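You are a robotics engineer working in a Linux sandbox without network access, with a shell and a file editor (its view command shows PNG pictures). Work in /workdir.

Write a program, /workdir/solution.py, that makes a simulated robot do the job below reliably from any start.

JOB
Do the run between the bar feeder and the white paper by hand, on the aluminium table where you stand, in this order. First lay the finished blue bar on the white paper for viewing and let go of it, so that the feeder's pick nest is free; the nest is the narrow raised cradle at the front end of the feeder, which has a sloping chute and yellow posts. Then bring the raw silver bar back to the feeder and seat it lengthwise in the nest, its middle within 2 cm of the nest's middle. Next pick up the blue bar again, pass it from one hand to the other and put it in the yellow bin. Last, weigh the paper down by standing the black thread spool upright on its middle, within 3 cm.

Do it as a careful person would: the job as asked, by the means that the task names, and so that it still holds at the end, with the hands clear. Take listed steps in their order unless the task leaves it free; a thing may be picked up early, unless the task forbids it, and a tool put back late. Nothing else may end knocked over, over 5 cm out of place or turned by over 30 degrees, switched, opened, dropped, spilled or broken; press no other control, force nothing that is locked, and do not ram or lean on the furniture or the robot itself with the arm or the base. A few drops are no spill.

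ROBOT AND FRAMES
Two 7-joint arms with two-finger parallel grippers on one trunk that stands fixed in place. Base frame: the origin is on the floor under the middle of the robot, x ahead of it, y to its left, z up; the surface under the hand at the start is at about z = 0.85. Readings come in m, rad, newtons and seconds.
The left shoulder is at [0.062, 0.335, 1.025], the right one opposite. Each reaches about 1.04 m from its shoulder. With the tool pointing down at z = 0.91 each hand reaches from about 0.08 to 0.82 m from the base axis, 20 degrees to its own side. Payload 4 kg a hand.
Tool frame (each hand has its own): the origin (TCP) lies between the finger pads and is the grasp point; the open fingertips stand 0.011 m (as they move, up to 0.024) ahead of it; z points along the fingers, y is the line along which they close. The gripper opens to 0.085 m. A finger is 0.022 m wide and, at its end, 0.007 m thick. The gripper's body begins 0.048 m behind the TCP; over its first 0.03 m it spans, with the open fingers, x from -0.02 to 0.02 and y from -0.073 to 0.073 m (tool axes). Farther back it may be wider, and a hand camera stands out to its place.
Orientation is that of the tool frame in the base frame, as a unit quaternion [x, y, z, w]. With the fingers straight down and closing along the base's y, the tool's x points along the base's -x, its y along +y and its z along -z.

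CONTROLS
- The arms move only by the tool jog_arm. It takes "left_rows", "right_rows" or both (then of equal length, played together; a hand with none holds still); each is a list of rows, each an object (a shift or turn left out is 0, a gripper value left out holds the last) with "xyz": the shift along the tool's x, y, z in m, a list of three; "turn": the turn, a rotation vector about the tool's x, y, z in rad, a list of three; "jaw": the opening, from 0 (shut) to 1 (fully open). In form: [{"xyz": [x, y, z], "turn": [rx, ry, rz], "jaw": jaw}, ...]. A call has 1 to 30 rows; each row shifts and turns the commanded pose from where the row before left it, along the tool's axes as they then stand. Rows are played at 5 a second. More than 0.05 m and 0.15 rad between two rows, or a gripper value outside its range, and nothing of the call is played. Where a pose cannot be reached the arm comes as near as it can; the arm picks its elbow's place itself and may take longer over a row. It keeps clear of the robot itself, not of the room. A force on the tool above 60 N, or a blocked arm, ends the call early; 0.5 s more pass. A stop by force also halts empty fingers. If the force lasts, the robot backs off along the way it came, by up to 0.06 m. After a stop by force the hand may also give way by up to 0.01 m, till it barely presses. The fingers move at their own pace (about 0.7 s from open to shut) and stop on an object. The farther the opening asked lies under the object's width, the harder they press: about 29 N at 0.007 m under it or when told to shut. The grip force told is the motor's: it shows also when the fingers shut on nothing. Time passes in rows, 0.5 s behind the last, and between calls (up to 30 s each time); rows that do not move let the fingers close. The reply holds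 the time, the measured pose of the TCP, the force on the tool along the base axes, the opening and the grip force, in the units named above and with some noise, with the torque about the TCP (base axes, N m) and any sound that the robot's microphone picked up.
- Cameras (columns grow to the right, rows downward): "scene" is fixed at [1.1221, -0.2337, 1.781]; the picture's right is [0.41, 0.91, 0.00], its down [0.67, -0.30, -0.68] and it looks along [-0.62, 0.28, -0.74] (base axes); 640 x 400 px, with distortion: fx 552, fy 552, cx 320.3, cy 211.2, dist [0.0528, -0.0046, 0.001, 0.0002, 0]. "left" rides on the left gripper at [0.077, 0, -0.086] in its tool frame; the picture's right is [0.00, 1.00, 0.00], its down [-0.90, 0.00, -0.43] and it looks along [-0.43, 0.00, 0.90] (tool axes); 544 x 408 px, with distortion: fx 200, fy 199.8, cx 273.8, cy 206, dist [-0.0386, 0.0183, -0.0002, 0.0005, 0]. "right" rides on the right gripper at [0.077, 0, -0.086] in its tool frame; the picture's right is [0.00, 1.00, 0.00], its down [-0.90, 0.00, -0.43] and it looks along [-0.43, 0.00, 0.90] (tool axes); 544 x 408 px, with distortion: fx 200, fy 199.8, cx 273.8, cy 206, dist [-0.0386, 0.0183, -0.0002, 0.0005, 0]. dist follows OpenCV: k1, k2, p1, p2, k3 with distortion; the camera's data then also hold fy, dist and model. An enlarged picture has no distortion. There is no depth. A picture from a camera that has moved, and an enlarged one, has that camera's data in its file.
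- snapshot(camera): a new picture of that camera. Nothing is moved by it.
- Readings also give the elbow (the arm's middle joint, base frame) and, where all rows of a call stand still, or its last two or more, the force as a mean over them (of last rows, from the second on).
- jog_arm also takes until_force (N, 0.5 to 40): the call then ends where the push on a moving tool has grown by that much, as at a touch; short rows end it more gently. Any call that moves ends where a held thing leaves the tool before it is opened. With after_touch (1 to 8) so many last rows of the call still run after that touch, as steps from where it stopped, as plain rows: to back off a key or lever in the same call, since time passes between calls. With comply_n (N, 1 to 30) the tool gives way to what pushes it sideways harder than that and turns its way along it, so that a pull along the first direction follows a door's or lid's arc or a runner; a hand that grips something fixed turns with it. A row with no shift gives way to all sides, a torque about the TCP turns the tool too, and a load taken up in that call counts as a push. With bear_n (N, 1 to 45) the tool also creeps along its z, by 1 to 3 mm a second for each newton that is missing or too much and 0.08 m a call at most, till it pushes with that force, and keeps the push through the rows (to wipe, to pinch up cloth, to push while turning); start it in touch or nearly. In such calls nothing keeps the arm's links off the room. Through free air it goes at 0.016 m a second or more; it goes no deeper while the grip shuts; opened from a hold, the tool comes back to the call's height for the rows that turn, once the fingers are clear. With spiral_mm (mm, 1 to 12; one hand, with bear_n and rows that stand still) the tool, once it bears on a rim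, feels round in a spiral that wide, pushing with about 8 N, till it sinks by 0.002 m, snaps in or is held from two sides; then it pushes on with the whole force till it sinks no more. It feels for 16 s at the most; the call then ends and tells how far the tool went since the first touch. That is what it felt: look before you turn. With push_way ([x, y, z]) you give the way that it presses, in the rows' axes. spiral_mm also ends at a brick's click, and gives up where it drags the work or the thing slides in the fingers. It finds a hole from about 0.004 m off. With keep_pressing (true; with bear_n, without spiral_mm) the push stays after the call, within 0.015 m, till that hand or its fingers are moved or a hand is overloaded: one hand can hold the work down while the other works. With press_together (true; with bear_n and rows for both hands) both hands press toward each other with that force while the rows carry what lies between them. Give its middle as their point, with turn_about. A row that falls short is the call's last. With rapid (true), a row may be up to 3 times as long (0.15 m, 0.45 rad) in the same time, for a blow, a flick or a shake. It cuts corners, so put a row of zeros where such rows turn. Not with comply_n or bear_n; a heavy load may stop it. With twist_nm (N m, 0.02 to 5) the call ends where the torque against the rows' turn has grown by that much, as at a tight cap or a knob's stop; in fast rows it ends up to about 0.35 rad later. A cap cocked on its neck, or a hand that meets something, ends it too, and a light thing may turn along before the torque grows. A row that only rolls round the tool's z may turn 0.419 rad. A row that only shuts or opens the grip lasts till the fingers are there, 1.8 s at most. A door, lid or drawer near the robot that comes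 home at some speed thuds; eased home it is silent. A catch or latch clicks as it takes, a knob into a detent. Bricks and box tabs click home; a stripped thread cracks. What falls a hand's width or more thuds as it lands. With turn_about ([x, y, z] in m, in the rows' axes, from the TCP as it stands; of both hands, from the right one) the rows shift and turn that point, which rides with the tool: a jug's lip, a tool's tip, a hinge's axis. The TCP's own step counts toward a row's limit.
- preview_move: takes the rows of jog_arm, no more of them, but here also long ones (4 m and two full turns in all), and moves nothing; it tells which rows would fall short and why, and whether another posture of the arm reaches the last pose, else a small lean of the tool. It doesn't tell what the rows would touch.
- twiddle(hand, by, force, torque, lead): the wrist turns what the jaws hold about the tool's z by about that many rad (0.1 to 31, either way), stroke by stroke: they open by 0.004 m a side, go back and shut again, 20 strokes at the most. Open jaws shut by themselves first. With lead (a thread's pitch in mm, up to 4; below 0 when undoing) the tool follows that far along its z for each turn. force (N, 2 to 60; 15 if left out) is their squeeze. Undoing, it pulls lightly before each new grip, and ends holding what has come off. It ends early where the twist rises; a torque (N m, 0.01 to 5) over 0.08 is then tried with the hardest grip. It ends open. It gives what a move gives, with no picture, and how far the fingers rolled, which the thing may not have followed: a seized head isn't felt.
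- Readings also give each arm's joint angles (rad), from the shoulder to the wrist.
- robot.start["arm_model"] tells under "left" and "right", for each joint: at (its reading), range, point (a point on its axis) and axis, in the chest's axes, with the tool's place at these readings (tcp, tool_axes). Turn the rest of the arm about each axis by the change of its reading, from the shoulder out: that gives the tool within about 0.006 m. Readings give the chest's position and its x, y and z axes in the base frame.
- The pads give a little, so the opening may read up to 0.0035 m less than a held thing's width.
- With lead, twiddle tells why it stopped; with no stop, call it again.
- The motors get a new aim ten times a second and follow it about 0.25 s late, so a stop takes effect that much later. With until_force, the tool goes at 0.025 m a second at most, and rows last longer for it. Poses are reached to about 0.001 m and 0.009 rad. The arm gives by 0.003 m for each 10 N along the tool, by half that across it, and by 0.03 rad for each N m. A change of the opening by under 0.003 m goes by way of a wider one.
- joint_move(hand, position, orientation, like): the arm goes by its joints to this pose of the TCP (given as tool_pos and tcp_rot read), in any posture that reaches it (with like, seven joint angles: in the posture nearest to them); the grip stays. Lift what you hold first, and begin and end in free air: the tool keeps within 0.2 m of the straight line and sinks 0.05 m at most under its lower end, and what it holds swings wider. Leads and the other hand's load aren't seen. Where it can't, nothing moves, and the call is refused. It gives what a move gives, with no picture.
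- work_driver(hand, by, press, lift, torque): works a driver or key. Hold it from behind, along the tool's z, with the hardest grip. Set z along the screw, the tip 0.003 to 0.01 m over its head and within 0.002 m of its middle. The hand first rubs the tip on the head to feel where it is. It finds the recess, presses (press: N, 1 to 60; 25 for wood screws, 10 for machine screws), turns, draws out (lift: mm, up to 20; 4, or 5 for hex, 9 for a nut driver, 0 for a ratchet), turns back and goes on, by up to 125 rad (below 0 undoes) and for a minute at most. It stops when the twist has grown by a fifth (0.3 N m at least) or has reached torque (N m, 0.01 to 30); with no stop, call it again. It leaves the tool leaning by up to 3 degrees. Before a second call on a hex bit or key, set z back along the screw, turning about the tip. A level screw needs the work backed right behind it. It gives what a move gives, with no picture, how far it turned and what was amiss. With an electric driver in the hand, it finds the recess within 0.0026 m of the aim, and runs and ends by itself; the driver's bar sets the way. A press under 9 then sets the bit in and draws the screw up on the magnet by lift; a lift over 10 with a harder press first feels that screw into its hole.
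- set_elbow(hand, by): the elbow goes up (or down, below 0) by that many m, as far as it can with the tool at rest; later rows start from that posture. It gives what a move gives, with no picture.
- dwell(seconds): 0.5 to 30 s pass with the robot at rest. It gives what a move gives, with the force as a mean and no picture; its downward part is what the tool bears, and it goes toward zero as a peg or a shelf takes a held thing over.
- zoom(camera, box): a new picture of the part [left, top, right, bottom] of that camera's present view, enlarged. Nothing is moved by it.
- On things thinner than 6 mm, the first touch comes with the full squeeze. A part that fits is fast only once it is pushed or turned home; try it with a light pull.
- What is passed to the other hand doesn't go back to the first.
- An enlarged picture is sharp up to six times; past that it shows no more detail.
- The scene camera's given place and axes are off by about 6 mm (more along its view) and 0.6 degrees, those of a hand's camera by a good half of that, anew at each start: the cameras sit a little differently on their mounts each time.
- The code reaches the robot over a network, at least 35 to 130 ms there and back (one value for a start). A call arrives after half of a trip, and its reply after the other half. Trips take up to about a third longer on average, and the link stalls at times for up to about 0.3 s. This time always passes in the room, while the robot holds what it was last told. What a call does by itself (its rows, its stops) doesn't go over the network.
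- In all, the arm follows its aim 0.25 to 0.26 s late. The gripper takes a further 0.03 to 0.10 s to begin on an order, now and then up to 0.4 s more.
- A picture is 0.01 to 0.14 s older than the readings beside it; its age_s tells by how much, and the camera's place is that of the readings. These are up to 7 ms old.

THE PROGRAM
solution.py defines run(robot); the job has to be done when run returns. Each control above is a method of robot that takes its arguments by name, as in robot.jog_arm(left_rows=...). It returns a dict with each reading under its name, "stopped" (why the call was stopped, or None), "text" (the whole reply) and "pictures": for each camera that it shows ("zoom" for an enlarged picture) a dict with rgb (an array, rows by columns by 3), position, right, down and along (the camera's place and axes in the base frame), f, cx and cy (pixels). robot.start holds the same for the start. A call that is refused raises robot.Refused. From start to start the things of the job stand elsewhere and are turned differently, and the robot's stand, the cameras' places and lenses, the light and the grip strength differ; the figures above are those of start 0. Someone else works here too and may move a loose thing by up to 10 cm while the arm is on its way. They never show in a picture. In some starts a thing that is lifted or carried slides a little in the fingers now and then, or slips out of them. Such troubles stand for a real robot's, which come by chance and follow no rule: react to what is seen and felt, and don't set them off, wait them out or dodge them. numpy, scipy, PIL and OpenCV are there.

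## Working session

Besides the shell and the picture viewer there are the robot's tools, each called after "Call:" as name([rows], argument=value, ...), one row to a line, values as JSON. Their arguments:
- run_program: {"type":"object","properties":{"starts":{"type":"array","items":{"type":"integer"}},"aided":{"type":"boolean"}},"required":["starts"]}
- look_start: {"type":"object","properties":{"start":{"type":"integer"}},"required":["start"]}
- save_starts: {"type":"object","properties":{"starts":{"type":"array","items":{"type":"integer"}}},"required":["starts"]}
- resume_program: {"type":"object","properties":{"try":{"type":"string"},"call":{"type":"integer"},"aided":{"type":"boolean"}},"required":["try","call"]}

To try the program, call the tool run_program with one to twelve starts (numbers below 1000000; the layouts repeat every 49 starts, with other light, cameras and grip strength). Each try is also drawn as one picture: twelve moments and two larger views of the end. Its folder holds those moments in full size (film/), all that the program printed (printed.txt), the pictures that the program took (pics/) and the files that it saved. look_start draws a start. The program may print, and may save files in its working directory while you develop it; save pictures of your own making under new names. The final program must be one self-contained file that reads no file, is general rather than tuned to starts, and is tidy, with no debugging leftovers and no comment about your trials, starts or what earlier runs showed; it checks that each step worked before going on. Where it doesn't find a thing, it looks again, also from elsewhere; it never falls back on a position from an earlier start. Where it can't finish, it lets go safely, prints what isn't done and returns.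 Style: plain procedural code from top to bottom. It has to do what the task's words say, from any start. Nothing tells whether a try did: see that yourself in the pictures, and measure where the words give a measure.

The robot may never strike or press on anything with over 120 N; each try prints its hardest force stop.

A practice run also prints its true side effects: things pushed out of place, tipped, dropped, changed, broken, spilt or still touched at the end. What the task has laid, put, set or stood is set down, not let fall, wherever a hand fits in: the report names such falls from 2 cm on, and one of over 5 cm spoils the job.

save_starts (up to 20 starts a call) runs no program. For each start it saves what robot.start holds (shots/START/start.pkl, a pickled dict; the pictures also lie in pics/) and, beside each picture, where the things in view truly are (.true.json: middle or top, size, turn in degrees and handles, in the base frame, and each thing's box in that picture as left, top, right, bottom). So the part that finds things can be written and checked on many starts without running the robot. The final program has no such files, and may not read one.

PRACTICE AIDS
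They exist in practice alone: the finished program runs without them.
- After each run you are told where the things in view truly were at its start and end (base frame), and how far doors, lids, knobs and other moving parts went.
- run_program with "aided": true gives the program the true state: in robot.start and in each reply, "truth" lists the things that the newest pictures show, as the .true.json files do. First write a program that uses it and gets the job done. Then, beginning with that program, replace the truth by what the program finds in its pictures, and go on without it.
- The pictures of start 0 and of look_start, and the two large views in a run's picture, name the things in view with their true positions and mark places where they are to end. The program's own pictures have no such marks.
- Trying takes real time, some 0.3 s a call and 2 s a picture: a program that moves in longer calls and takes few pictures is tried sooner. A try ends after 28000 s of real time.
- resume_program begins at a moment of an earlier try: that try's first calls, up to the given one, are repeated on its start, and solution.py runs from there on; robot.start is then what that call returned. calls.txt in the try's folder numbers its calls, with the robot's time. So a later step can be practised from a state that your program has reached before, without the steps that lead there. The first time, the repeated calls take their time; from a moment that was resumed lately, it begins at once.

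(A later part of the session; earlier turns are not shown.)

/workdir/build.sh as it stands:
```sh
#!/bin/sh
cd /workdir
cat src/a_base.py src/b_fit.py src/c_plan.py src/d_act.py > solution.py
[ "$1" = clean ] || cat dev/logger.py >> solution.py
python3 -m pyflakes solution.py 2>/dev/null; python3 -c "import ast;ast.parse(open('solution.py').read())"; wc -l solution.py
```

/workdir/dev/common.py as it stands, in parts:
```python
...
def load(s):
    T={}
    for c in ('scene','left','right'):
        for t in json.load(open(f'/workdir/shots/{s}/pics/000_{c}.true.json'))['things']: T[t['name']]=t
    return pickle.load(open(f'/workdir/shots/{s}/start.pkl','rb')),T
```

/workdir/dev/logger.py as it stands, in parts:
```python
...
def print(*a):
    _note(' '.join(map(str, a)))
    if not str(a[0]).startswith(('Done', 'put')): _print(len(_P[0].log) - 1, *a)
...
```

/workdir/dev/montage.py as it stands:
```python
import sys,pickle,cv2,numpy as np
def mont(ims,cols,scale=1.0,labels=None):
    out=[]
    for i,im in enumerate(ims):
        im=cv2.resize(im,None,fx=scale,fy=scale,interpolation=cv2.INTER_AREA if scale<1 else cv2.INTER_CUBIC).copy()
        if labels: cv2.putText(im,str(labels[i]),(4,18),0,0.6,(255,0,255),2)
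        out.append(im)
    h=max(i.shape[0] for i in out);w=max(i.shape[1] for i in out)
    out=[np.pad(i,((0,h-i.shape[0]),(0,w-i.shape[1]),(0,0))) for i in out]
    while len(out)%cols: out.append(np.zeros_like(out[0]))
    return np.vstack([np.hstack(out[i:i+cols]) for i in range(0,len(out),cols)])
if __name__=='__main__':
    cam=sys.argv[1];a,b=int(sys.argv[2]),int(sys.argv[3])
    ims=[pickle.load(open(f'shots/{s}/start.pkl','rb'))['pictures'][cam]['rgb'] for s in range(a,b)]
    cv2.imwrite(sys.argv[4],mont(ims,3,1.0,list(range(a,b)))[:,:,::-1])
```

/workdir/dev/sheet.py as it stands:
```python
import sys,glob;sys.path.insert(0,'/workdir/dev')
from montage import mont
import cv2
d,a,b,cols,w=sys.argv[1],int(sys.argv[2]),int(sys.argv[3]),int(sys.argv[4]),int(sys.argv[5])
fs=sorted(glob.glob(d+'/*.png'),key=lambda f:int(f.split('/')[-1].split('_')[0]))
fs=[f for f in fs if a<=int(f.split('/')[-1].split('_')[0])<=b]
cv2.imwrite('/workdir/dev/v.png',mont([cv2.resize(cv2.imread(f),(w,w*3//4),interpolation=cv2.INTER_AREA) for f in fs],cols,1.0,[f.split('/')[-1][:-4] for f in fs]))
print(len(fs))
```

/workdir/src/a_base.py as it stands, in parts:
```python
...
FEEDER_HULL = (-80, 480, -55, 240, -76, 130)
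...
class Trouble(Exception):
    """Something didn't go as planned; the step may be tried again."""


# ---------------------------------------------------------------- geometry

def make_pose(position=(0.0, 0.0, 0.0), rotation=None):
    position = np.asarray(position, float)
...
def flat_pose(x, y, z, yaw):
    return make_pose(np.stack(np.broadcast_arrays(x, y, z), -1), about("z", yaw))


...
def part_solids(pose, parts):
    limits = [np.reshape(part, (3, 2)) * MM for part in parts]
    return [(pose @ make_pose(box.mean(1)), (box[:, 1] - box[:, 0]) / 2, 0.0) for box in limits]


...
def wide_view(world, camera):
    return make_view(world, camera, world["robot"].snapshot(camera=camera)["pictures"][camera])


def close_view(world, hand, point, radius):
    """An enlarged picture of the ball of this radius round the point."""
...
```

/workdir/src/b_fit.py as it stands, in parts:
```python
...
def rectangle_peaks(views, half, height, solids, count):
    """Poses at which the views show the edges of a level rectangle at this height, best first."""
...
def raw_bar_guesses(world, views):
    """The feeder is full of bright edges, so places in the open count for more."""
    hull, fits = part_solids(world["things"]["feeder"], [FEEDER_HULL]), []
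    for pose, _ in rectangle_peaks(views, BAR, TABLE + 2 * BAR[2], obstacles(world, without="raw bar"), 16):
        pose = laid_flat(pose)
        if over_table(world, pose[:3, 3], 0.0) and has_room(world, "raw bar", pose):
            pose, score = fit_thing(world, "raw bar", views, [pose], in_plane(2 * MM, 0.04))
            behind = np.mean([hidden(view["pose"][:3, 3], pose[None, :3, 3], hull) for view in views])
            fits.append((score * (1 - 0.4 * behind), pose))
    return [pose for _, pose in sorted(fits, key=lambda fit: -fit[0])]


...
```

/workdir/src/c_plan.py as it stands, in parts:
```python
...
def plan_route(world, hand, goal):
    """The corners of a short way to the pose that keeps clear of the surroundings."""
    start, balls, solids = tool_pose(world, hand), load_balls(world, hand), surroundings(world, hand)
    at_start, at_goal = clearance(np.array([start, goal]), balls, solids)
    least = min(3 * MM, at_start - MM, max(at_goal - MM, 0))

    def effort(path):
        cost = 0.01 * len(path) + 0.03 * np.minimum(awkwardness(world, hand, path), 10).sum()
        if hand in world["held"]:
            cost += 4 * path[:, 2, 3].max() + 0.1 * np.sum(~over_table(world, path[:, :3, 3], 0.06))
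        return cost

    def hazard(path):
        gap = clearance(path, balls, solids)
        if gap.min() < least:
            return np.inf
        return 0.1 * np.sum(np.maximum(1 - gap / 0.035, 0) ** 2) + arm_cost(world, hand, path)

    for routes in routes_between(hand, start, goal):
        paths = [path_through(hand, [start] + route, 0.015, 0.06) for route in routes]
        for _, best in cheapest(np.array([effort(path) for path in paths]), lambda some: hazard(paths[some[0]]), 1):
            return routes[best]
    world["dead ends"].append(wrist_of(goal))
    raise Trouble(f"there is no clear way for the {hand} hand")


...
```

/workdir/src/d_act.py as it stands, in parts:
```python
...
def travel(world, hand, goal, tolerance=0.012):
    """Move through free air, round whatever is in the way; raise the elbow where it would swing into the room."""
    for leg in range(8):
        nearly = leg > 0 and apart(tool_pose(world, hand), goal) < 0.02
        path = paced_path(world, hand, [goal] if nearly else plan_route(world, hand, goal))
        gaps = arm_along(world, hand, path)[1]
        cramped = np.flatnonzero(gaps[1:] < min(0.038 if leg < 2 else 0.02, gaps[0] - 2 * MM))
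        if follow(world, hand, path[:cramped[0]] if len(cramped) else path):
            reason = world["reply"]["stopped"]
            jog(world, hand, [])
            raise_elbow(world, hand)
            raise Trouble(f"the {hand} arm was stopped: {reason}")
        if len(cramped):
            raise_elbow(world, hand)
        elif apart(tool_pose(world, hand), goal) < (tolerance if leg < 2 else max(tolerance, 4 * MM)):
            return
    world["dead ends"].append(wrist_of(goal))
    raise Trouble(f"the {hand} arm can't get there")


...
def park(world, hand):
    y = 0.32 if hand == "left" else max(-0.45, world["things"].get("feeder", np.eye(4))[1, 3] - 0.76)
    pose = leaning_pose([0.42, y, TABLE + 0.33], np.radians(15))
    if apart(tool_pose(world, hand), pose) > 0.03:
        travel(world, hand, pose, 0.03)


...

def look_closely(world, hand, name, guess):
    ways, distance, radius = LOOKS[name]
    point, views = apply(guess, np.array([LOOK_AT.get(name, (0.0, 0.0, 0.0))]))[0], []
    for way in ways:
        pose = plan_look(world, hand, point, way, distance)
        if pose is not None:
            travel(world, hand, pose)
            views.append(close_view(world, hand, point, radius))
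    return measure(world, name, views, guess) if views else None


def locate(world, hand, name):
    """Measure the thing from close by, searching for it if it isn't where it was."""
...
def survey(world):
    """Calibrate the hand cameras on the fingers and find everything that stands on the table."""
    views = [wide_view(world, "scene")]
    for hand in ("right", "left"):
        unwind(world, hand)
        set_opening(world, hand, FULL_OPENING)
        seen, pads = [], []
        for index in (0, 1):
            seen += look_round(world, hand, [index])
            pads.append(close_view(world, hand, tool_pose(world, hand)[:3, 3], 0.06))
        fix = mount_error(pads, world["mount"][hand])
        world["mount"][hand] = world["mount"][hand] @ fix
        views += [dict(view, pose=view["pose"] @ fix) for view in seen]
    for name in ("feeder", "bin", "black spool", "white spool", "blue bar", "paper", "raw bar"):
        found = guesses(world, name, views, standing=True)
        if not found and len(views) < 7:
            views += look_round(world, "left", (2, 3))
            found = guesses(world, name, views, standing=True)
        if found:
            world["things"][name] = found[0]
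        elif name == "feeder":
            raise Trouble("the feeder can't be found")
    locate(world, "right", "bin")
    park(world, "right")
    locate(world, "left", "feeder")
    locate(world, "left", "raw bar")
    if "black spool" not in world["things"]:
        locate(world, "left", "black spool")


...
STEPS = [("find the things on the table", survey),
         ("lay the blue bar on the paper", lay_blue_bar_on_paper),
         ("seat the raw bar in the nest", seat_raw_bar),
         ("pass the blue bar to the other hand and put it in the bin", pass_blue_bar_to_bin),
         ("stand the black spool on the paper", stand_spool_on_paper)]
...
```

```bash
cd /workdir && python3 - <<'EOF'
import pickle,numpy as np
np.set_printoptions(suppress=True,linewidth=200,precision=3)
D=[d for k in range(4) for d in pickle.load(open(f'/tmp/raw{k}.pkl','rb'))]
for run,T,th,C in D:
    if run.split('start')[1] in ('160','62','29','127','87','111','13','78'):
        s=(C[:,2]+C[:,3])*(1-.4*C[:,4]); o=np.argsort(-s)[:3]
        print(run,T.get('raw aluminium bar',{}).get('centre')); print(np.c_[C,s][o])
EOF
grep -h -m3 "raw bar" runs/*start62/events.txt runs/*start29/events.txt | cut -c1-200; python3 dev/sheet.py runs/030_start160/pics 1 50 5 380
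```

```text
030_start160 [0.393, 0.015, 0.862]
[[ 0.403 -0.006  0.153  0.308  0.     0.46 ]
 [ 0.373 -0.312  0.15   0.186  0.     0.336]
 [ 0.373 -0.376  0.157  0.174  0.     0.331]]
030_start127 [0.37, 0.009, 0.862]
[[ 0.401 -0.384  0.159  0.363  0.     0.521]
 [ 0.383  0.01   0.133  0.361  0.     0.493]
 [ 0.494 -0.345  0.15   0.203  0.     0.353]]
026_start87 [0.414, 0.105, 0.862]
[[ 0.424  0.107  0.163  0.323  0.     0.486]
 [ 0.419 -0.23   0.145  0.313  0.     0.458]
 [ 0.365 -0.224  0.134  0.127  0.     0.261]]
021_start62 [0.393, 0.015, 0.862]
[[ 0.409 -0.006  0.153  0.351  0.     0.503]
 [ 0.607 -0.561  0.124  0.203  0.     0.327]
 [ 0.372 -0.376  0.153  0.169  0.     0.321]]
011_start29 [0.37, 0.009, 0.862]
[[ 0.399 -0.384  0.165  0.374  0.     0.539]
 [ 0.381 -0.011  0.164  0.353  0.     0.518]
 [ 0.49  -0.342  0.168  0.203  0.     0.371]]
28 measure raw bar x2 [0.392 0.015 0.862] sc 0.55
61 pick raw bar by left for nest: p-22 a-8.0 h7.4 op 52 in [0. 0. 1.] out [0. 0. 1.]
65 measure raw bar x1 [0.392 0.015 0.862] sc 0.59
30 measure raw bar x2 [0.369 0.008 0.862] sc 0.47
77 pick raw bar by left for nest: p-22 a-8.0 h7.4 op 52 in [0. 0. 1.] out [0. 0. 1.]
81 measure raw bar x1 [0.37  0.009 0.862] sc 0.56
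21
```

View /workdir/dev/v.png

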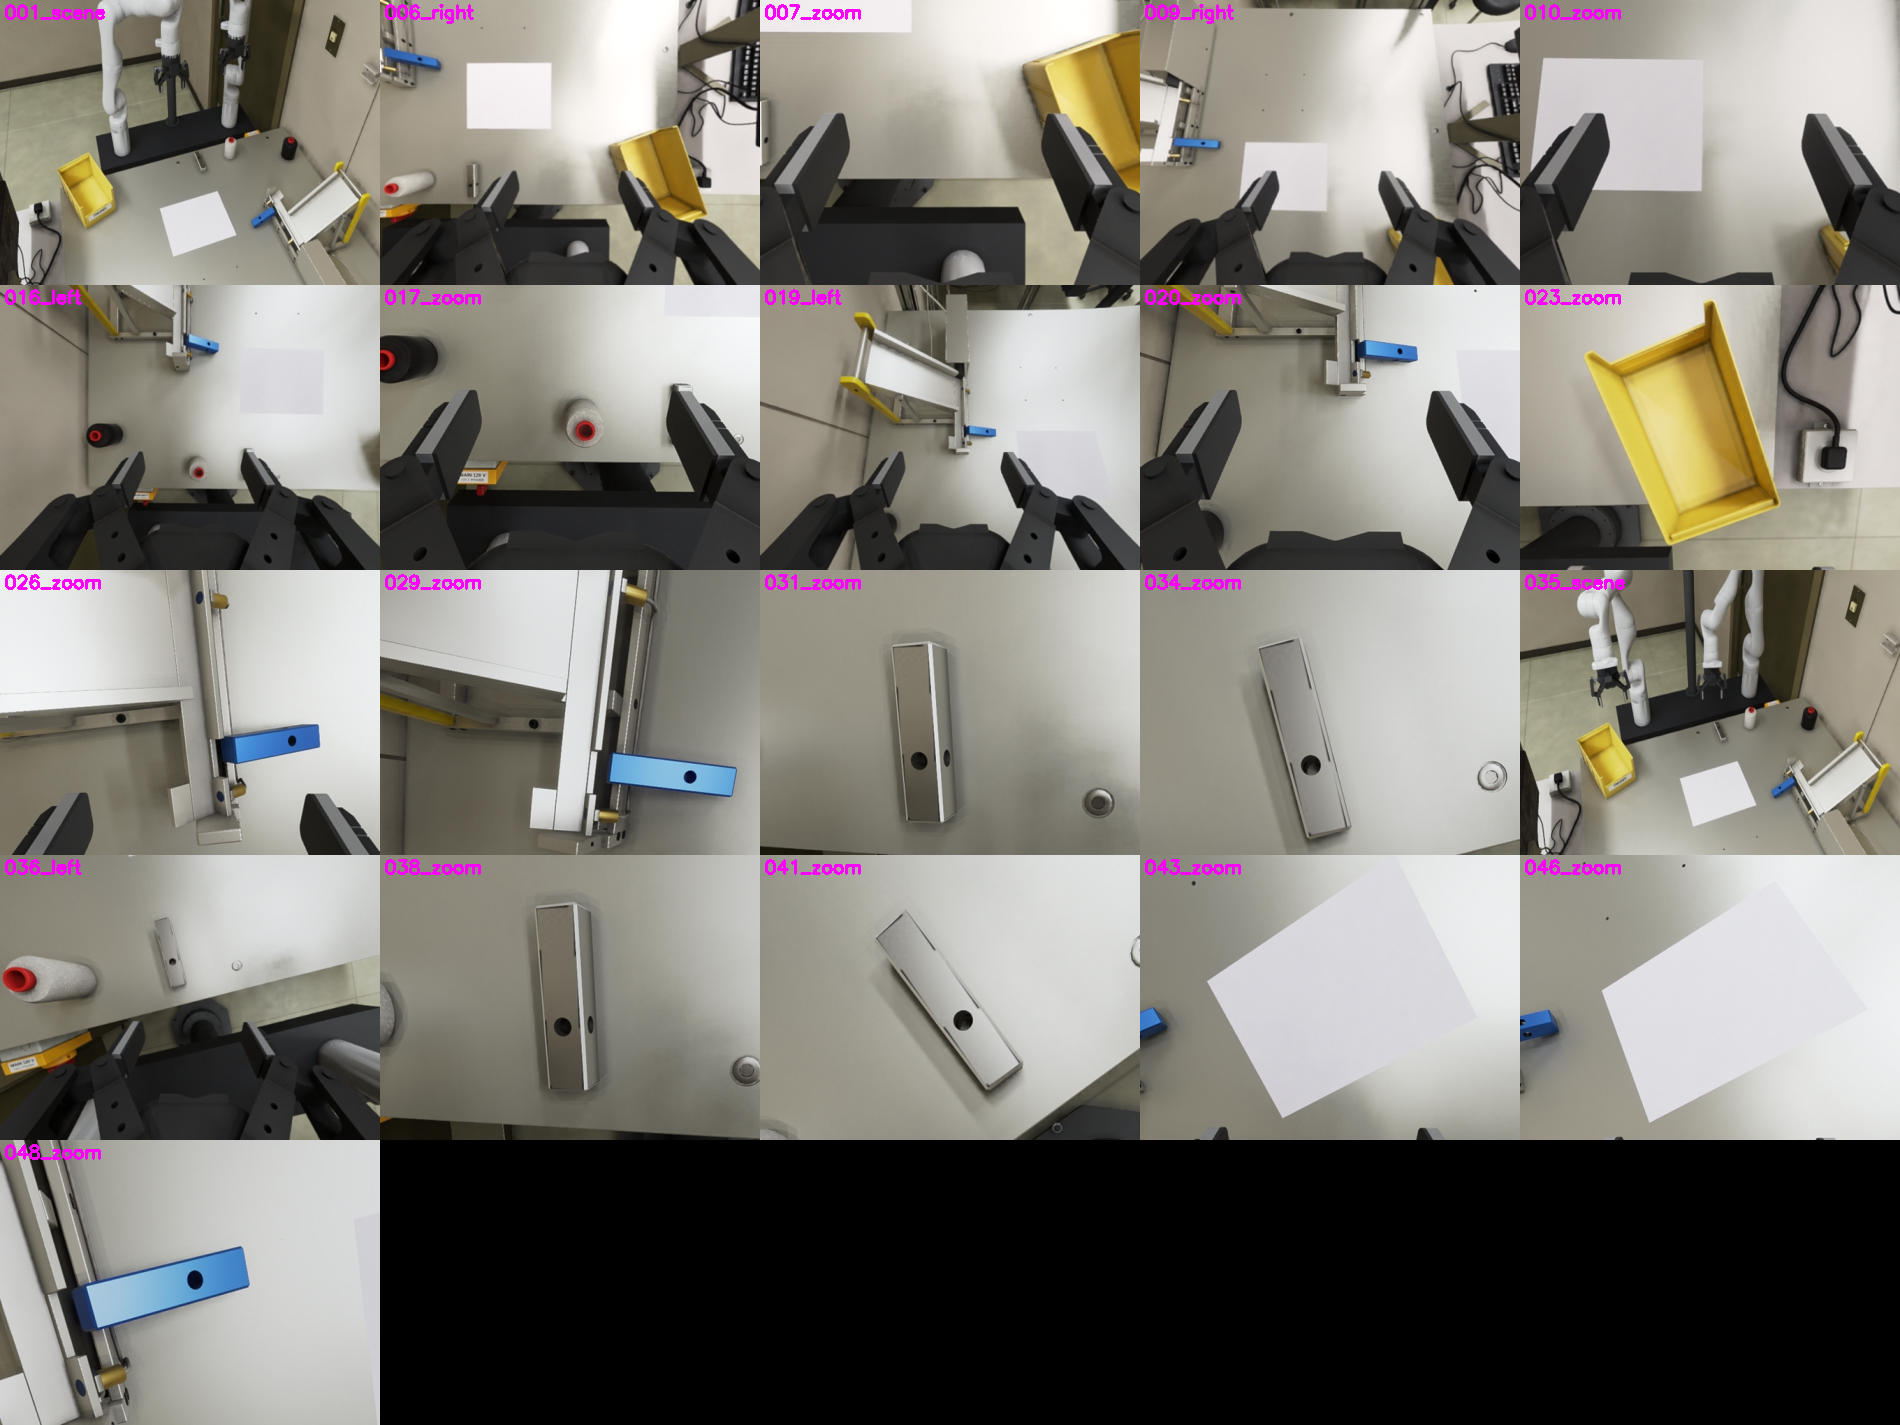

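```bash
cd /workdir && python3 - <<'EOF'
import pickle,numpy as np
np.set_printoptions(suppress=True,linewidth=200,precision=3)
D=[d for k in range(4) for d in pickle.load(open(f'/tmp/raw{k}.pkl','rb'))]
fal=[];tr=[]
for run,T,th,C in D:
    ok=np.linalg.norm(C[:,:2]-T['raw aluminium bar']['centre'][:2],axis=1)<0.03; s=(C[:,2]+C[:,3])*(1-.4*C[:,4])
    d=np.linalg.norm(C[:,:2]-th['bin'][:2,3],axis=1)
    fal+=[(a,b,run) for a,b in zip(s[~ok],d[~ok])]; tr+=list(d[ok])
print([(round(float(a),2),round(float(b),2),r[9:]) for a,b,r in sorted(fal)[::-1][:30]]); print('true to bin',np.percentile(tr,[0,5,50]))
for r in (0.2,0.25):
  R=[]
  for run,T,th,C in D:
    ok=np.linalg.norm(C[:,:2]-T['raw aluminium bar']['centre'][:2],axis=1)<0.03; d=np.linalg.norm(C[:,:2]-th['bin'][:2,3],axis=1)
    s=(C[:,2]+C[:,3])*(1-.4*np.maximum(C[:,4],d<r))
    R.append((round(float(s[ok].max(initial=0)/s[~ok].max(initial=0.01)),2),round(float(s[ok].max(initial=0)),2),round(float(s[~ok].max(initial=0)),2),run[9:]))
  R.sort(); print(r,R[:10],R[len(R)//2])
EOF
cat dev/fake.py | head -80; head -60 dev/stress.py
```

```text
[(0.55, 0.23, '52'), (0.54, 0.23, '29'), (0.52, 0.17, '127'), (0.51, 0.2, '150'), (0.51, 0.17, '11'), (0.51, 0.12, '38'), (0.49, 0.21, '11'), (0.49, 0.23, '133'), (0.49, 0.12, '136'), (0.49, 0.19, '125'), (0.49, 0.2, '27'), (0.49, 0.21, '60'), (0.49, 0.22, '84'), (0.48, 0.23, '35'), (0.48, 0.19, '130'), (0.48, 0.17, '125'), (0.48, 0.2, '147'), (0.48, 0.05, '65'), (0.47, 0.21, '3'), (0.47, 0.17, '57'), (0.46, 0.19, '27'), (0.46, 0.24, '9'), (0.46, 0.19, '76'), (0.46, 0.12, '87'), (0.45, 0.22, '148'), (0.45, 0.06, '55'), (0.45, 0.2, '11'), (0.44, 0.23, '139'), (0.44, 0.17, '85'), (0.44, 0.19, '67')]
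true to bin [0.257 0.346 0.534]
0.2 [(0.96, 0.52, 0.54, '29'), (1.09, 0.6, 0.55, '52'), (1.14, 0.55, 0.48, '147'), (1.15, 0.56, 0.49, '133'), (1.16, 0.56, 0.48, '35'), (1.17, 0.58, 0.49, '11'), (1.21, 0.59, 0.49, '84'), (1.22, 0.55, 0.45, '148'), (1.22, 0.57, 0.47, '3'), (1.23, 0.55, 0.44, '139')] (1.76, 0.59, 0.34, '68')
0.25 [(1.31, 0.39, 0.3, '53'), (1.37, 0.46, 0.34, '160'), (1.45, 0.57, 0.39, '123'), (1.47, 0.53, 0.36, '103'), (1.53, 0.52, 0.34, '29'), (1.53, 0.57, 0.37, '3'), (1.53, 0.6, 0.39, '66'), (1.54, 0.52, 0.34, '129'), (1.58, 0.49, 0.31, '127'), (1.58, 0.57, 0.36, '145')] (1.99, 0.61, 0.31, '61')
from data import *
import common,time,sys,pickle,traceback
from t_ik import swivel
S=module('a_base.py','b_fit.py','c_plan.py','d_act.py')
np.set_printoptions(suppress=True,linewidth=200,precision=2)
from scipy.spatial.transform import Rotation
BLUE=pickle.load(open('/workdir/dev/blue.pkl','rb'))
NAMES=('feeder','blue bar','raw bar','bin','paper','black spool','white spool')
def gtxt(g):
    p=np.degrees(np.arctan2(-g[0,2],-g[2,2]));c=g@np.array([0,0,.014,1]);return 'p%.0fa%.0f'%(p,c[0]*1e3)
class Fake:
    class Refused(Exception): pass
    def __init__(s,k):
        st,T=common.load(k);s.start=st;s.r={a:b for a,b in st.items() if a!='pictures'};s.r['stopped']=None
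        s.T={n:P for n in NAMES for P in [true_pose(S,T,n)] if P is not None}
        if k in BLUE: s.T['blue bar']=BLUE[k]
        s.w={'robot':s,'reply':s.r};s.held={};s.notes=[];s.gap={};s.maxq3=0;s.lim=0;s.calls=0;s.sw=0
        for h in('left','right'): s.set(h,np.array(s.r[h+'_joint angles']))
    def set(s,h,q):
        P,A,t=S.arm_at(s.w,h,q);s.r[h+'_joint angles']=q;s.r[h+'_tool_pos']=t[:3,3];s.r[h+'_tcp_rot']=Rotation.from_matrix(t[:3,:3]).as_quat();s.r[h+'_elbow']=P[3]
        if h in s.held: n,g=s.held[h];s.T[n]=t@np.linalg.inv(g)
    def tag(s): return '/'.join(f.name for f in traceback.extract_stack() if 'mod_cat' in f.filename and f.name not in('run','attempt','jog','follow','travel','bring'))
    def jog_arm(s,left_rows=None,right_rows=None,until_force=None,**k):
        h='left' if left_rows else 'right';rows=left_rows or right_rows;s.calls+=1;s.r['stopped']=None
        assert len(rows)<=30
        P=S.tool_pose(s.w,h);path=[];tag=s.tag()
        if 'put/creep' in tag and 'withdraw' not in tag and until_force==2.5: s.r['stopped']='force'
        for row in rows:
            if 'jaw' in row:
                op=row['jaw']*.085;s.held.pop(h,None)
                if 'squeeze' in tag:
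                    n=min([x for x in S.WIDTH if x in s.T],key=lambda n:np.linalg.norm(s.T[n][:3,3]-P[:3,3]));op=S.WIDTH[n];s.held[h]=(n,np.linalg.inv(s.T[n])@P)
                s.r[h+'_opening']=op
            for f in (.5,1): path.append(P@S.make_pose(np.array(row.get('xyz',[0,0,0.]))*f,S.turn(np.array(row.get('turn',[0,0,0.]))*f)))
            P=path[-1]
        if s.r['stopped']:
            path=[p for p in path if np.linalg.norm(p[:3,3]-P[:3,3])>.0179];path+=path[-1:]*2
        s.w['things']={};q,_=S.arm_along(s.w,h,np.array(path+path[-1:]));pl=np.array([S.arm_at(s.w,h,x)[0] for x in q]);lo,hi=np.transpose(s.start['arm_model'][h]['range'])
        g=S.clearance(S.make_pose(pl[:,3]),np.array([[0,0,0,.07]]),S.solids_of('feeder',s.T['feeder'])).min()
        if g<.02: s.notes.append('ELBOW%.0f %s'%(g*1e3,tag))
        over=np.maximum(lo-q,q-hi).max(0)
        if over.max()>0: s.notes.append('LIMIT j%d %.2f %s'%(np.argmax(over)+1,over.max(),tag))
        s.maxq3=max(s.maxq3,np.abs(q[:,2]).max());s.sw=max(s.sw,max(abs(swivel(p)) for p in pl));s.set(h,q[-1]);return dict(s.r)
    def set_elbow(s,hand,by):
        s.notes.append('set_elbow '+s.tag());q=np.array(s.r[hand+'_joint angles']);T=S.tool_pose(s.w,hand)
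        for _ in range(300):
            P,A,t=S.arm_at(s.w,hand,q);J=np.hstack([np.cross(A,t[:3,3]-P),A]).T;n=np.linalg.svd(J)[2][-1]
            d=(S.arm_at(s.w,hand,q+.01*n)[0][3,2]-P[3,2])
            q=q+np.sign(d)*.01*n+np.linalg.pinv(J)@np.r_[(T-t)[:3,3],S.turn_vector(T[:3,:3]@t[:3,:3].T)]
        s.set(hand,q);return dict(s.r)
def near(w,n,v,g):
    T=w['robot'].T.get(n);return T if T is not None and np.linalg.norm((T-g)[:2,3])<.03 else None
S.wide_view=lambda w,c:{'pose':np.eye(4),'camera':c};S.close_view=lambda *a,**k:{}
S.mount_error=lambda *a:np.eye(4);S.measure=near;S.measure_in_hand=lambda w,h,v:S.held_pose(w,h)
S.guesses=lambda w,n,v,**k:[w['robot'].T[n]] if n in w['robot'].T else []
R=[None]
def wrap(name,say):
    f=getattr(S,name)
    def g(*a,**k):
        r=f(*a,**k);R[0].notes.append(say(r,*a));return r
    setattr(S,name,g)
wrap('choose_pick',lambda r,w,h,n,p:'%s%s>%s:%s'%('' if r[0]==h else 'OTHER ',n[:4],r[1][:5],gtxt(r[2][1])))
wrap('plan_handover',lambda r,*a:'HO %s'%(r and '%s z%s'%(gtxt(r[2]),np.round(r[0][:3,2],1))))
S.print=lambda t,*a:None if t.startswith(('Done','put')) else R[0].notes.append(t.upper())
if __name__=='__main__':
  for k in eval(sys.argv[1]):
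    t=time.time();r=R[0]=Fake(k)
    if len(r.T)<7 and any(n not in r.T for n in NAMES[:6]): print(k,'missing',[n for n in NAMES if n not in r.T]);continue
    S.run(r);notes=r.notes if len(sys.argv)>2 else [n for n in r.notes if '>' not in n and n[:2]!='HO']
    print(k,'%.0fs c%d q3 %.1f sw %.0f'%(time.time()-t,r.calls,r.maxq3,r.sw),' | '.join(notes)[:600],flush=True)
import fake
from fake import *
def shuffle(r,seed):
    g=np.random.default_rng(seed);moved=[]
    for n in ('black spool','raw bar','blue bar'):
        P=r.T[n]
        if P[2,3]>.9 and n=='blue bar' or (n!='black spool' and g.random()<.5): continue
        w={'things':r.T}
        for _ in range(200):
            a=g.uniform(0,6.283);d=g.uniform(.04,.1);Q=P.copy();Q[:2,3]+=d*np.array([np.cos(a),np.sin(a)])
            if n!='black spool': Q[:3,:3]=S.about('z',g.uniform(-.5,.5))@Q[:3,:3]
            sol=S.obstacles(w,n)+[(r.T['paper'],S.PAPER,0.)]
            if S.clearance(Q[None],S.body_balls(n),sol)[0]>.015 and S.over_table(w,Q[None,:3,3],.06)[0]:
                r.T[n]=Q;moved.append('%s%s'%(n[:4],np.round(Q[:2,3],2)));break
    return moved
for k,seed in eval(sys.argv[1]):
    t=time.time();r=R[0]=Fake(k)
    if any(n not in r.T for n in NAMES[:6]): print(k,'missing',[n for n in NAMES if n not in r.T],flush=True);continue
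    m=shuffle(r,seed*100+k) if seed else []
    S.run(r);ne=sum(n.startswith('set_elbow') for n in r.notes)
    notes=r.notes if len(sys.argv)>2 else [n for n in r.notes if ('>' not in n or 'clear' in n) and n[:2]!='HO' and not n.startswith('set_elbow')]
    print(k,seed,' '.join(m),'%.0fs c%d q3 %.1f elb %d'%(time.time()-t,r.calls,r.maxq3,ne),' | '.join(dict.fromkeys(notes))[:500],flush=True)
```

```bash
cd /workdir && python3 - <<'EOF'
import re
def sub(f,a,b):
    s=open(f).read(); assert s.count(a)==1,(f,a,s.count(a)); open(f,'w').write(s.replace(a,b))
sub('src/b_fit.py','''    """The feeder is full of bright edges, so places in the open count for more."""
    hull, fits = part_solids(world["things"]["feeder"], [FEEDER_HULL]), []
    for pose, _ in rectangle_peaks(''','''    """The feeder is full of bright edges and the table mirrors the bin, so places in the open count for more."""
    things, fits = world["things"], []
    hull = part_solids(things["feeder"], [FEEDER_HULL])
    for pose, top_score in rectangle_peaks(''')
sub('src/b_fit.py','''            fits.append((score * (1 - 0.4 * behind), pose))
''','''            by_bin = "bin" in things and np.linalg.norm((pose - things["bin"])[:2, 3]) < 0.25
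            fits.append(((score + top_score) * (1 - 0.4 * max(behind, by_bin)), pose))
''')
sub('src/a_base.py','''    """Something didn't go as planned; the step may be tried again."""
''','''    """Something didn't go as planned; the step may be tried again."""


class DeadEnd(Trouble):
    """An arm can't get to the pose that was chosen for it."""
''')
sub('src/c_plan.py','raise Trouble(f"there is no clear way','raise DeadEnd(f"there is no clear way')
sub('src/d_act.py','''raise Trouble(f"the {hand} arm can't get there")''','''raise DeadEnd(f"the {hand} arm can't get there")''')
sub('src/d_act.py','''def look_closely(world, hand, name, guess):
''','''def look_closely(world, hand, name, guess):
    """The thing's pose as seen from close by; None if it isn't at the guess or the arm can't get there."""
''')
sub('src/d_act.py','''            travel(world, hand, pose)
            views.append(close_view(world, hand, point, radius))
''','''            try:
                travel(world, hand, pose)
            except DeadEnd:
                return None
            views.append(close_view(world, hand, point, radius))
''')
sub('src/d_act.py','''    views = [wide_view(world, "scene")]
    for hand in ("right", "left"):
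''','''    if world["things"] or world["dead ends"]:  # on a second attempt the left arm may be in the right one's way
        park(world, "left")
    views = [wide_view(world, "scene")]
    for hand in ("right", "left"):
''')
EOF
./build.sh clean && python3 dev/unused.py | head -3; cp solution.py dev/solution_034.py; OMP_NUM_THREADS=1 python3 dev/t_raw2.py 033_start139 | tail -1
OMP_NUM_THREADS=1 python3 dev/fake.py "[0,41]" 2>&1 | tail -3
./build.sh && cat >> solution.py <<'EOF'


_real_raw_guesses, _forced = raw_bar_guesses, [[flat_pose(0.438, -0.512, 0.8625, 0.17)], [flat_pose(0.33, -0.56, 0.8625, 1.5), flat_pose(0.7, -0.58, 0.8625, 0.0)]]
def raw_bar_guesses(world, views):
    return _forced.pop(0) if _forced else _real_raw_guesses(world, views)
del STEPS[1:]
EOF
cat dev/logger.py | tail -25
```

```text
1754 solution.py
long []
comments:
PINCH = np.array([0.0, 0.0, 0.014])  # where the fingertips hold a bar, in the tool frame
[array([0.554, 0.157, 0.862]), array([ 0.438, -0.512,  0.862]), array([ 0.546, -0.373,  0.862])]
0 15s c89 q3 0.8 sw 21 set_elbow stand_spool_on_paper/pick/raise_elbow
41 13s c88 q3 0.6 sw 26 
1825 solution.py
def _g(g):
    c = g @ np.array([0, 0, .014, 1]); return 'p%.0f a%.1f h%.1f' % (np.degrees(np.arctan2(-g[0, 2], -g[2, 2])), c[0] * 1e3, c[2] * 1e3)
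measure = _wrap(measure, lambda r, w, n, v, g: 'measure %s x%d %s sc %.2f' % (n, len(v), _err(n, r), _score[0]))
measure_in_hand = _wrap(measure_in_hand, lambda r, w, h, v: 'in hand %s %s sc %.2f moved %s %.0f deg' % (w['held'][h][0], _err(w['held'][h][0], r), _score[0], np.round((np.linalg.inv(held_pose(w, h)) @ r)[[0, 2], 3] * 1e3), np.degrees((np.linalg.inv(held_pose(w, h)) @ r)[0, 2])))
choose_pick = _wrap(choose_pick, lambda r, w, h, n, p: 'pick %s by %s for %s: %s op %.0f in %s out %s' % (n, r[0], r[1], _g(r[2][1]), r[2][2] * 1e3, np.round(unit(r[2][3][0]), 1), np.round(unit(r[2][3][1]), 1)))
import sys as _sys
_creep = creep
def creep(world, hand, goal, step, force):
    r = _creep(world, hand, goal, step, force); f = _sys._getframe(1)
    if f.f_code.co_name == 'put' and (r or force == 2.5):
        v = f.f_locals
        _note('put %s %s %s %.1f %s' % (v['name'], v['place'], r, (tool_pose(world, hand) - v['pose'])[:3, 3] @ unit(v['way_in']) * 1e3, world['reply'][hand + '_force']))
    return r
plan_handover = _wrap(plan_handover, lambda r, *a: 'handover %s' % (r and _g(r[2])))
mount_error = _wrap(mount_error, lambda r, *a: 'mount %s' % np.round(r[:3, 3] * 1e3, 1))
_print = print
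def print(*a):
    _note(' '.join(map(str, a)))
    if not str(a[0]).startswith(('Done', 'put')): _print(len(_P[0].log) - 1, *a)
def run(robot):
    p = _P[0] = _Proxy(robot); t = _time.time()
    try: _real_run(p)
    finally:
        _pickle.dump(p.log, open('log.pkl', 'wb')); open('events.txt', 'w').write('\n'.join(_EV) + '\n')
        _print('real %.0f s, calls %d, robot time %.0f' % (_time.time() - t, len(p.log), _W[0]['reply']['time']))
```

Call:
run_program(starts=[139])

```text
start 139: the program ran to its end; ended at 86 s after 57 calls; force stops 0; side effects: none; picture: runs/034_start139/film.png
truly, at the start (base frame, m): finished anodised bar middle [0.761, 0.287, 0.926], turned -90.0 degrees; sheet of paper middle [0.668, -0.048, 0.85]; raw aluminium bar middle [0.555, 0.155, 0.862], turned -90.0 degrees; bar feeder middle [0.968, 0.382, 0.981], turned -90.0 degrees; done bin top [0.621, -0.488, 0.854], turned 102.0 degrees; thread spool middle [0.612, 0.313, 0.895], turned -87.0 degrees; part-used thread spool middle [0.361, 0.23, 0.895], turned -90.0 degrees
truly, at the end (base frame, m): finished anodised bar middle [0.761, 0.287, 0.926], turned -90.0 degrees; sheet of paper middle [0.668, -0.048, 0.85]; raw aluminium bar middle [0.555, 0.155, 0.862], turned -90.0 degrees; bar feeder middle [0.968, 0.382, 0.981], turned -90.0 degrees; done bin top [0.621, -0.488, 0.854], turned 102.0 degrees; thread spool middle [0.612, 0.313, 0.895], turned -87.0 degrees; part-used thread spool middle [0.361, 0.23, 0.895], turned -90.0 degrees; yellow parts bin middle [0.621, -0.488, 0.912], turned 102.0 degrees; computer plug middle [0.38, -0.7, 0.838], turned -90.0 degrees
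truly, parts that move: feeder ram slides from 0 (shut) to 124 (open) mm: 0 at the start, 0 to 0 on the way, 0 at the end; main switch turns from 0 (shut) to 90 (open) degrees: 90 at the start, 90 to 90 on the way, 90 at the end
real 287 s, calls 58, robot time 86
```

```bash
cd /workdir && cat runs/034_start139/events.txt | cut -c1-160; python3 - <<'EOF'
import pickle,numpy as np
L=pickle.load(open('/workdir/runs/034_start139/log.pkl','rb'))
for i,(n,kw,r,t) in enumerate(L):
    if i>24 and 'left_tool_pos' in r and n=='jog_arm': print(i,n,np.round(r['left_tool_pos'],2),np.round(r['left_elbow'],2),np.round(r['left_force']),r['stopped'],r['text'][:110].replace('\n',' '))
EOF
./build.sh clean; md5sum solution.py dev/solution_034.py; rm -rf dev/src_bak_034; cp -r src dev/src_bak_034
```

```text
9 mount [0.3 4.3 4. ]
17 mount [2.  2.4 2.3]
19 measure bin x1 [ 0.619 -0.489  0.85 ] sc 0.54
21 measure bin x1 [ 0.62 -0.49  0.85] sc 0.53
26 measure feeder x2 [0.761 0.286 0.926] sc 0.42
30 measure raw bar x2 None sc 0.09
56 measure raw bar x2 [0.555 0.155 0.862] sc 0.58
56 Done: find the things on the table.
25 jog_arm [0.7  0.21 1.05] [0.31 0.18 1.32] [-0. -0. -1.] None time: 39.6 left_tool_pos: [0.7008, 0.2089, 1.0517] left_tcp_rot: [0.964, 0.063, 0.155, -0.208] left_force: [-0
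27 jog_arm [ 0.34 -0.44  0.96] [ 0.11 -0.02  1.26] [-0. -0. -1.] None time: 45.0 left_tool_pos: [0.3437, -0.4366, 0.9598] left_tcp_rot: [0.893, -0.294, 0.323, 0.106] left_force: [-
29 jog_arm [ 0.37 -0.44  0.97] [ 0.13 -0.02  1.24] [-0.  1.  1.] None time: 47.0 left_tool_pos: [0.3704, -0.4435, 0.9727] left_tcp_rot: [0.81, -0.475, 0.342, 0.034] left_force: [-0
33 jog_arm [ 0.31 -0.46  0.98] [ 0.11 -0.01  1.26] [-0. -0. -0.] None time: 50.1 left_tool_pos: [0.3052, -0.4552, 0.978] left_tcp_rot: [0.674, -0.656, 0.34, -0.012] left_force: [-0
34 jog_arm [ 0.31 -0.46  0.98] [ 0.12 -0.01  1.26] [0. 0. 0.] None time: 50.9 left_tool_pos: [0.3056, -0.4553, 0.9785] left_tcp_rot: [0.675, -0.654, 0.34, -0.011] left_force: [0
35 jog_arm [ 0.31 -0.46  0.98] [ 0.12 -0.01  1.26] [-0.  0. -0.] None time: 51.7 left_tool_pos: [0.3057, -0.4552, 0.9784] left_tcp_rot: [0.675, -0.654, 0.34, -0.011] left_force: [-
36 jog_arm [ 0.31 -0.46  0.98] [ 0.12 -0.01  1.26] [1. 0. 1.] None time: 52.5 left_tool_pos: [0.3057, -0.4552, 0.9784] left_tcp_rot: [0.675, -0.654, 0.34, -0.011] left_force: [0
37 jog_arm [ 0.31 -0.46  0.98] [ 0.12 -0.01  1.26] [ 0.  0. -1.] None time: 53.2 left_tool_pos: [0.3056, -0.4552, 0.9784] left_tcp_rot: [0.675, -0.654, 0.34, -0.011] left_force: [0
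38 jog_arm [ 0.31 -0.46  0.98] [ 0.12 -0.01  1.26] [-0.  0.  1.] None time: 54.0 left_tool_pos: [0.3057, -0.4552, 0.9784] left_tcp_rot: [0.675, -0.654, 0.34, -0.011] left_force: [-
39 jog_arm [ 0.31 -0.46  0.98] [ 0.12 -0.01  1.26] [ 0. -1. -0.] None time: 54.8 left_tool_pos: [0.3057, -0.4552, 0.9784] left_tcp_rot: [0.675, -0.654, 0.34, -0.011] left_force: [0
40 jog_arm [ 0.31 -0.46  0.98] [ 0.12 -0.01  1.26] [-1. -1.  0.] None time: 55.6 left_tool_pos: [0.3057, -0.4552, 0.9784] left_tcp_rot: [0.675, -0.654, 0.34, -0.011] left_force: [-
41 jog_arm [ 0.31 -0.46  0.98] [ 0.12 -0.01  1.26] [0. 1. 0.] None time: 56.7 left_tool_pos: [0.3055, -0.4551, 0.9795] left_tcp_rot: [0.675, -0.654, 0.34, -0.011] left_force: [0
42 jog_arm [ 0.31 -0.46  0.98] [ 0.12 -0.01  1.26] [-0.  1. -0.] None time: 57.6 left_tool_pos: [0.3056, -0.455, 0.9794] left_tcp_rot: [0.675, -0.654, 0.34, -0.011] left_force: [-0
43 jog_arm [ 0.31 -0.46  0.98] [ 0.12 -0.01  1.26] [-0. -0.  0.] None time: 58.5 left_tool_pos: [0.3056, -0.455, 0.9794] left_tcp_rot: [0.675, -0.654, 0.34, -0.011] left_force: [-0
44 jog_arm [ 0.31 -0.46  0.98] [ 0.12 -0.01  1.26] [0. 0. 0.] None time: 59.4 left_tool_pos: [0.3055, -0.455, 0.9794] left_tcp_rot: [0.675, -0.654, 0.34, -0.011] left_force: [0.
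45 jog_arm [ 0.31 -0.46  0.98] [ 0.12 -0.01  1.26] [-0. -0. -1.] None time: 60.4 left_tool_pos: [0.3055, -0.455, 0.9794] left_tcp_rot: [0.675, -0.654, 0.34, -0.011] left_force: [-0
46 jog_arm [ 0.31 -0.46  0.98] [ 0.12 -0.01  1.26] [ 0. -0. -1.] None time: 61.3 left_tool_pos: [0.3055, -0.455, 0.9794] left_tcp_rot: [0.675, -0.654, 0.34, -0.011] left_force: [0.
47 jog_arm [ 0.31 -0.46  0.98] [ 0.12 -0.01  1.26] [ 0. -0.  1.] None time: 62.2 left_tool_pos: [0.3055, -0.455, 0.9794] left_tcp_rot: [0.675, -0.654, 0.34, -0.011] left_force: [0.
48 jog_arm [ 0.31 -0.46  0.98] [ 0.12 -0.01  1.26] [-0.  0. -0.] None time: 63.1 left_tool_pos: [0.3055, -0.455, 0.9794] left_tcp_rot: [0.675, -0.654, 0.34, -0.011] left_force: [-0
49 jog_arm [0.48 0.2  1.2 ] [0.06 0.34 1.44] [-0. -0. -0.] None time: 68.0 left_tool_pos: [0.4756, 0.2003, 1.2015] left_tcp_rot: [0.976, -0.001, 0.217, 0.003] left_force: [-0
51 jog_arm [0.66 0.26 1.2 ] [0.14 0.28 1.44] [1. 1. 0.] None time: 70.3 left_tool_pos: [0.6602, 0.262, 1.199] left_tcp_rot: [0.94, 0.002, 0.342, -0.004] left_force: [0.6, 
53 jog_arm [0.49 0.07 0.99] [0.19 0.11 1.36] [ 0.  0. -0.] None time: 77.3 left_tool_pos: [0.4943, 0.0727, 0.9904] left_tcp_rot: [0.97, 0.168, 0.088, -0.15] left_force: [0.1,
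55 jog_arm [0.44 0.15 0.99] [0.1  0.26 1.44] [-0. -0.  0.] None time: 79.7 left_tool_pos: [0.4437, 0.1494, 0.9871] left_tcp_rot: [0.981, 0.088, 0.173, -0.016] left_force: [-0
57 jog_arm [0.42 0.32 1.18] [0.03 0.36 1.45] [-0. -0.  0.] None time: 86.0 left_tool_pos: [0.4211, 0.3211, 1.1792] left_tcp_rot: [0.991, 0.0, 0.131, 0.002] left_force: [-0.1,
1754 solution.py
55cfbd3d5fbf73c1e827a3f2baf113f0  solution.py
55cfbd3d5fbf73c1e827a3f2baf113f0  dev/solution_034.py
```

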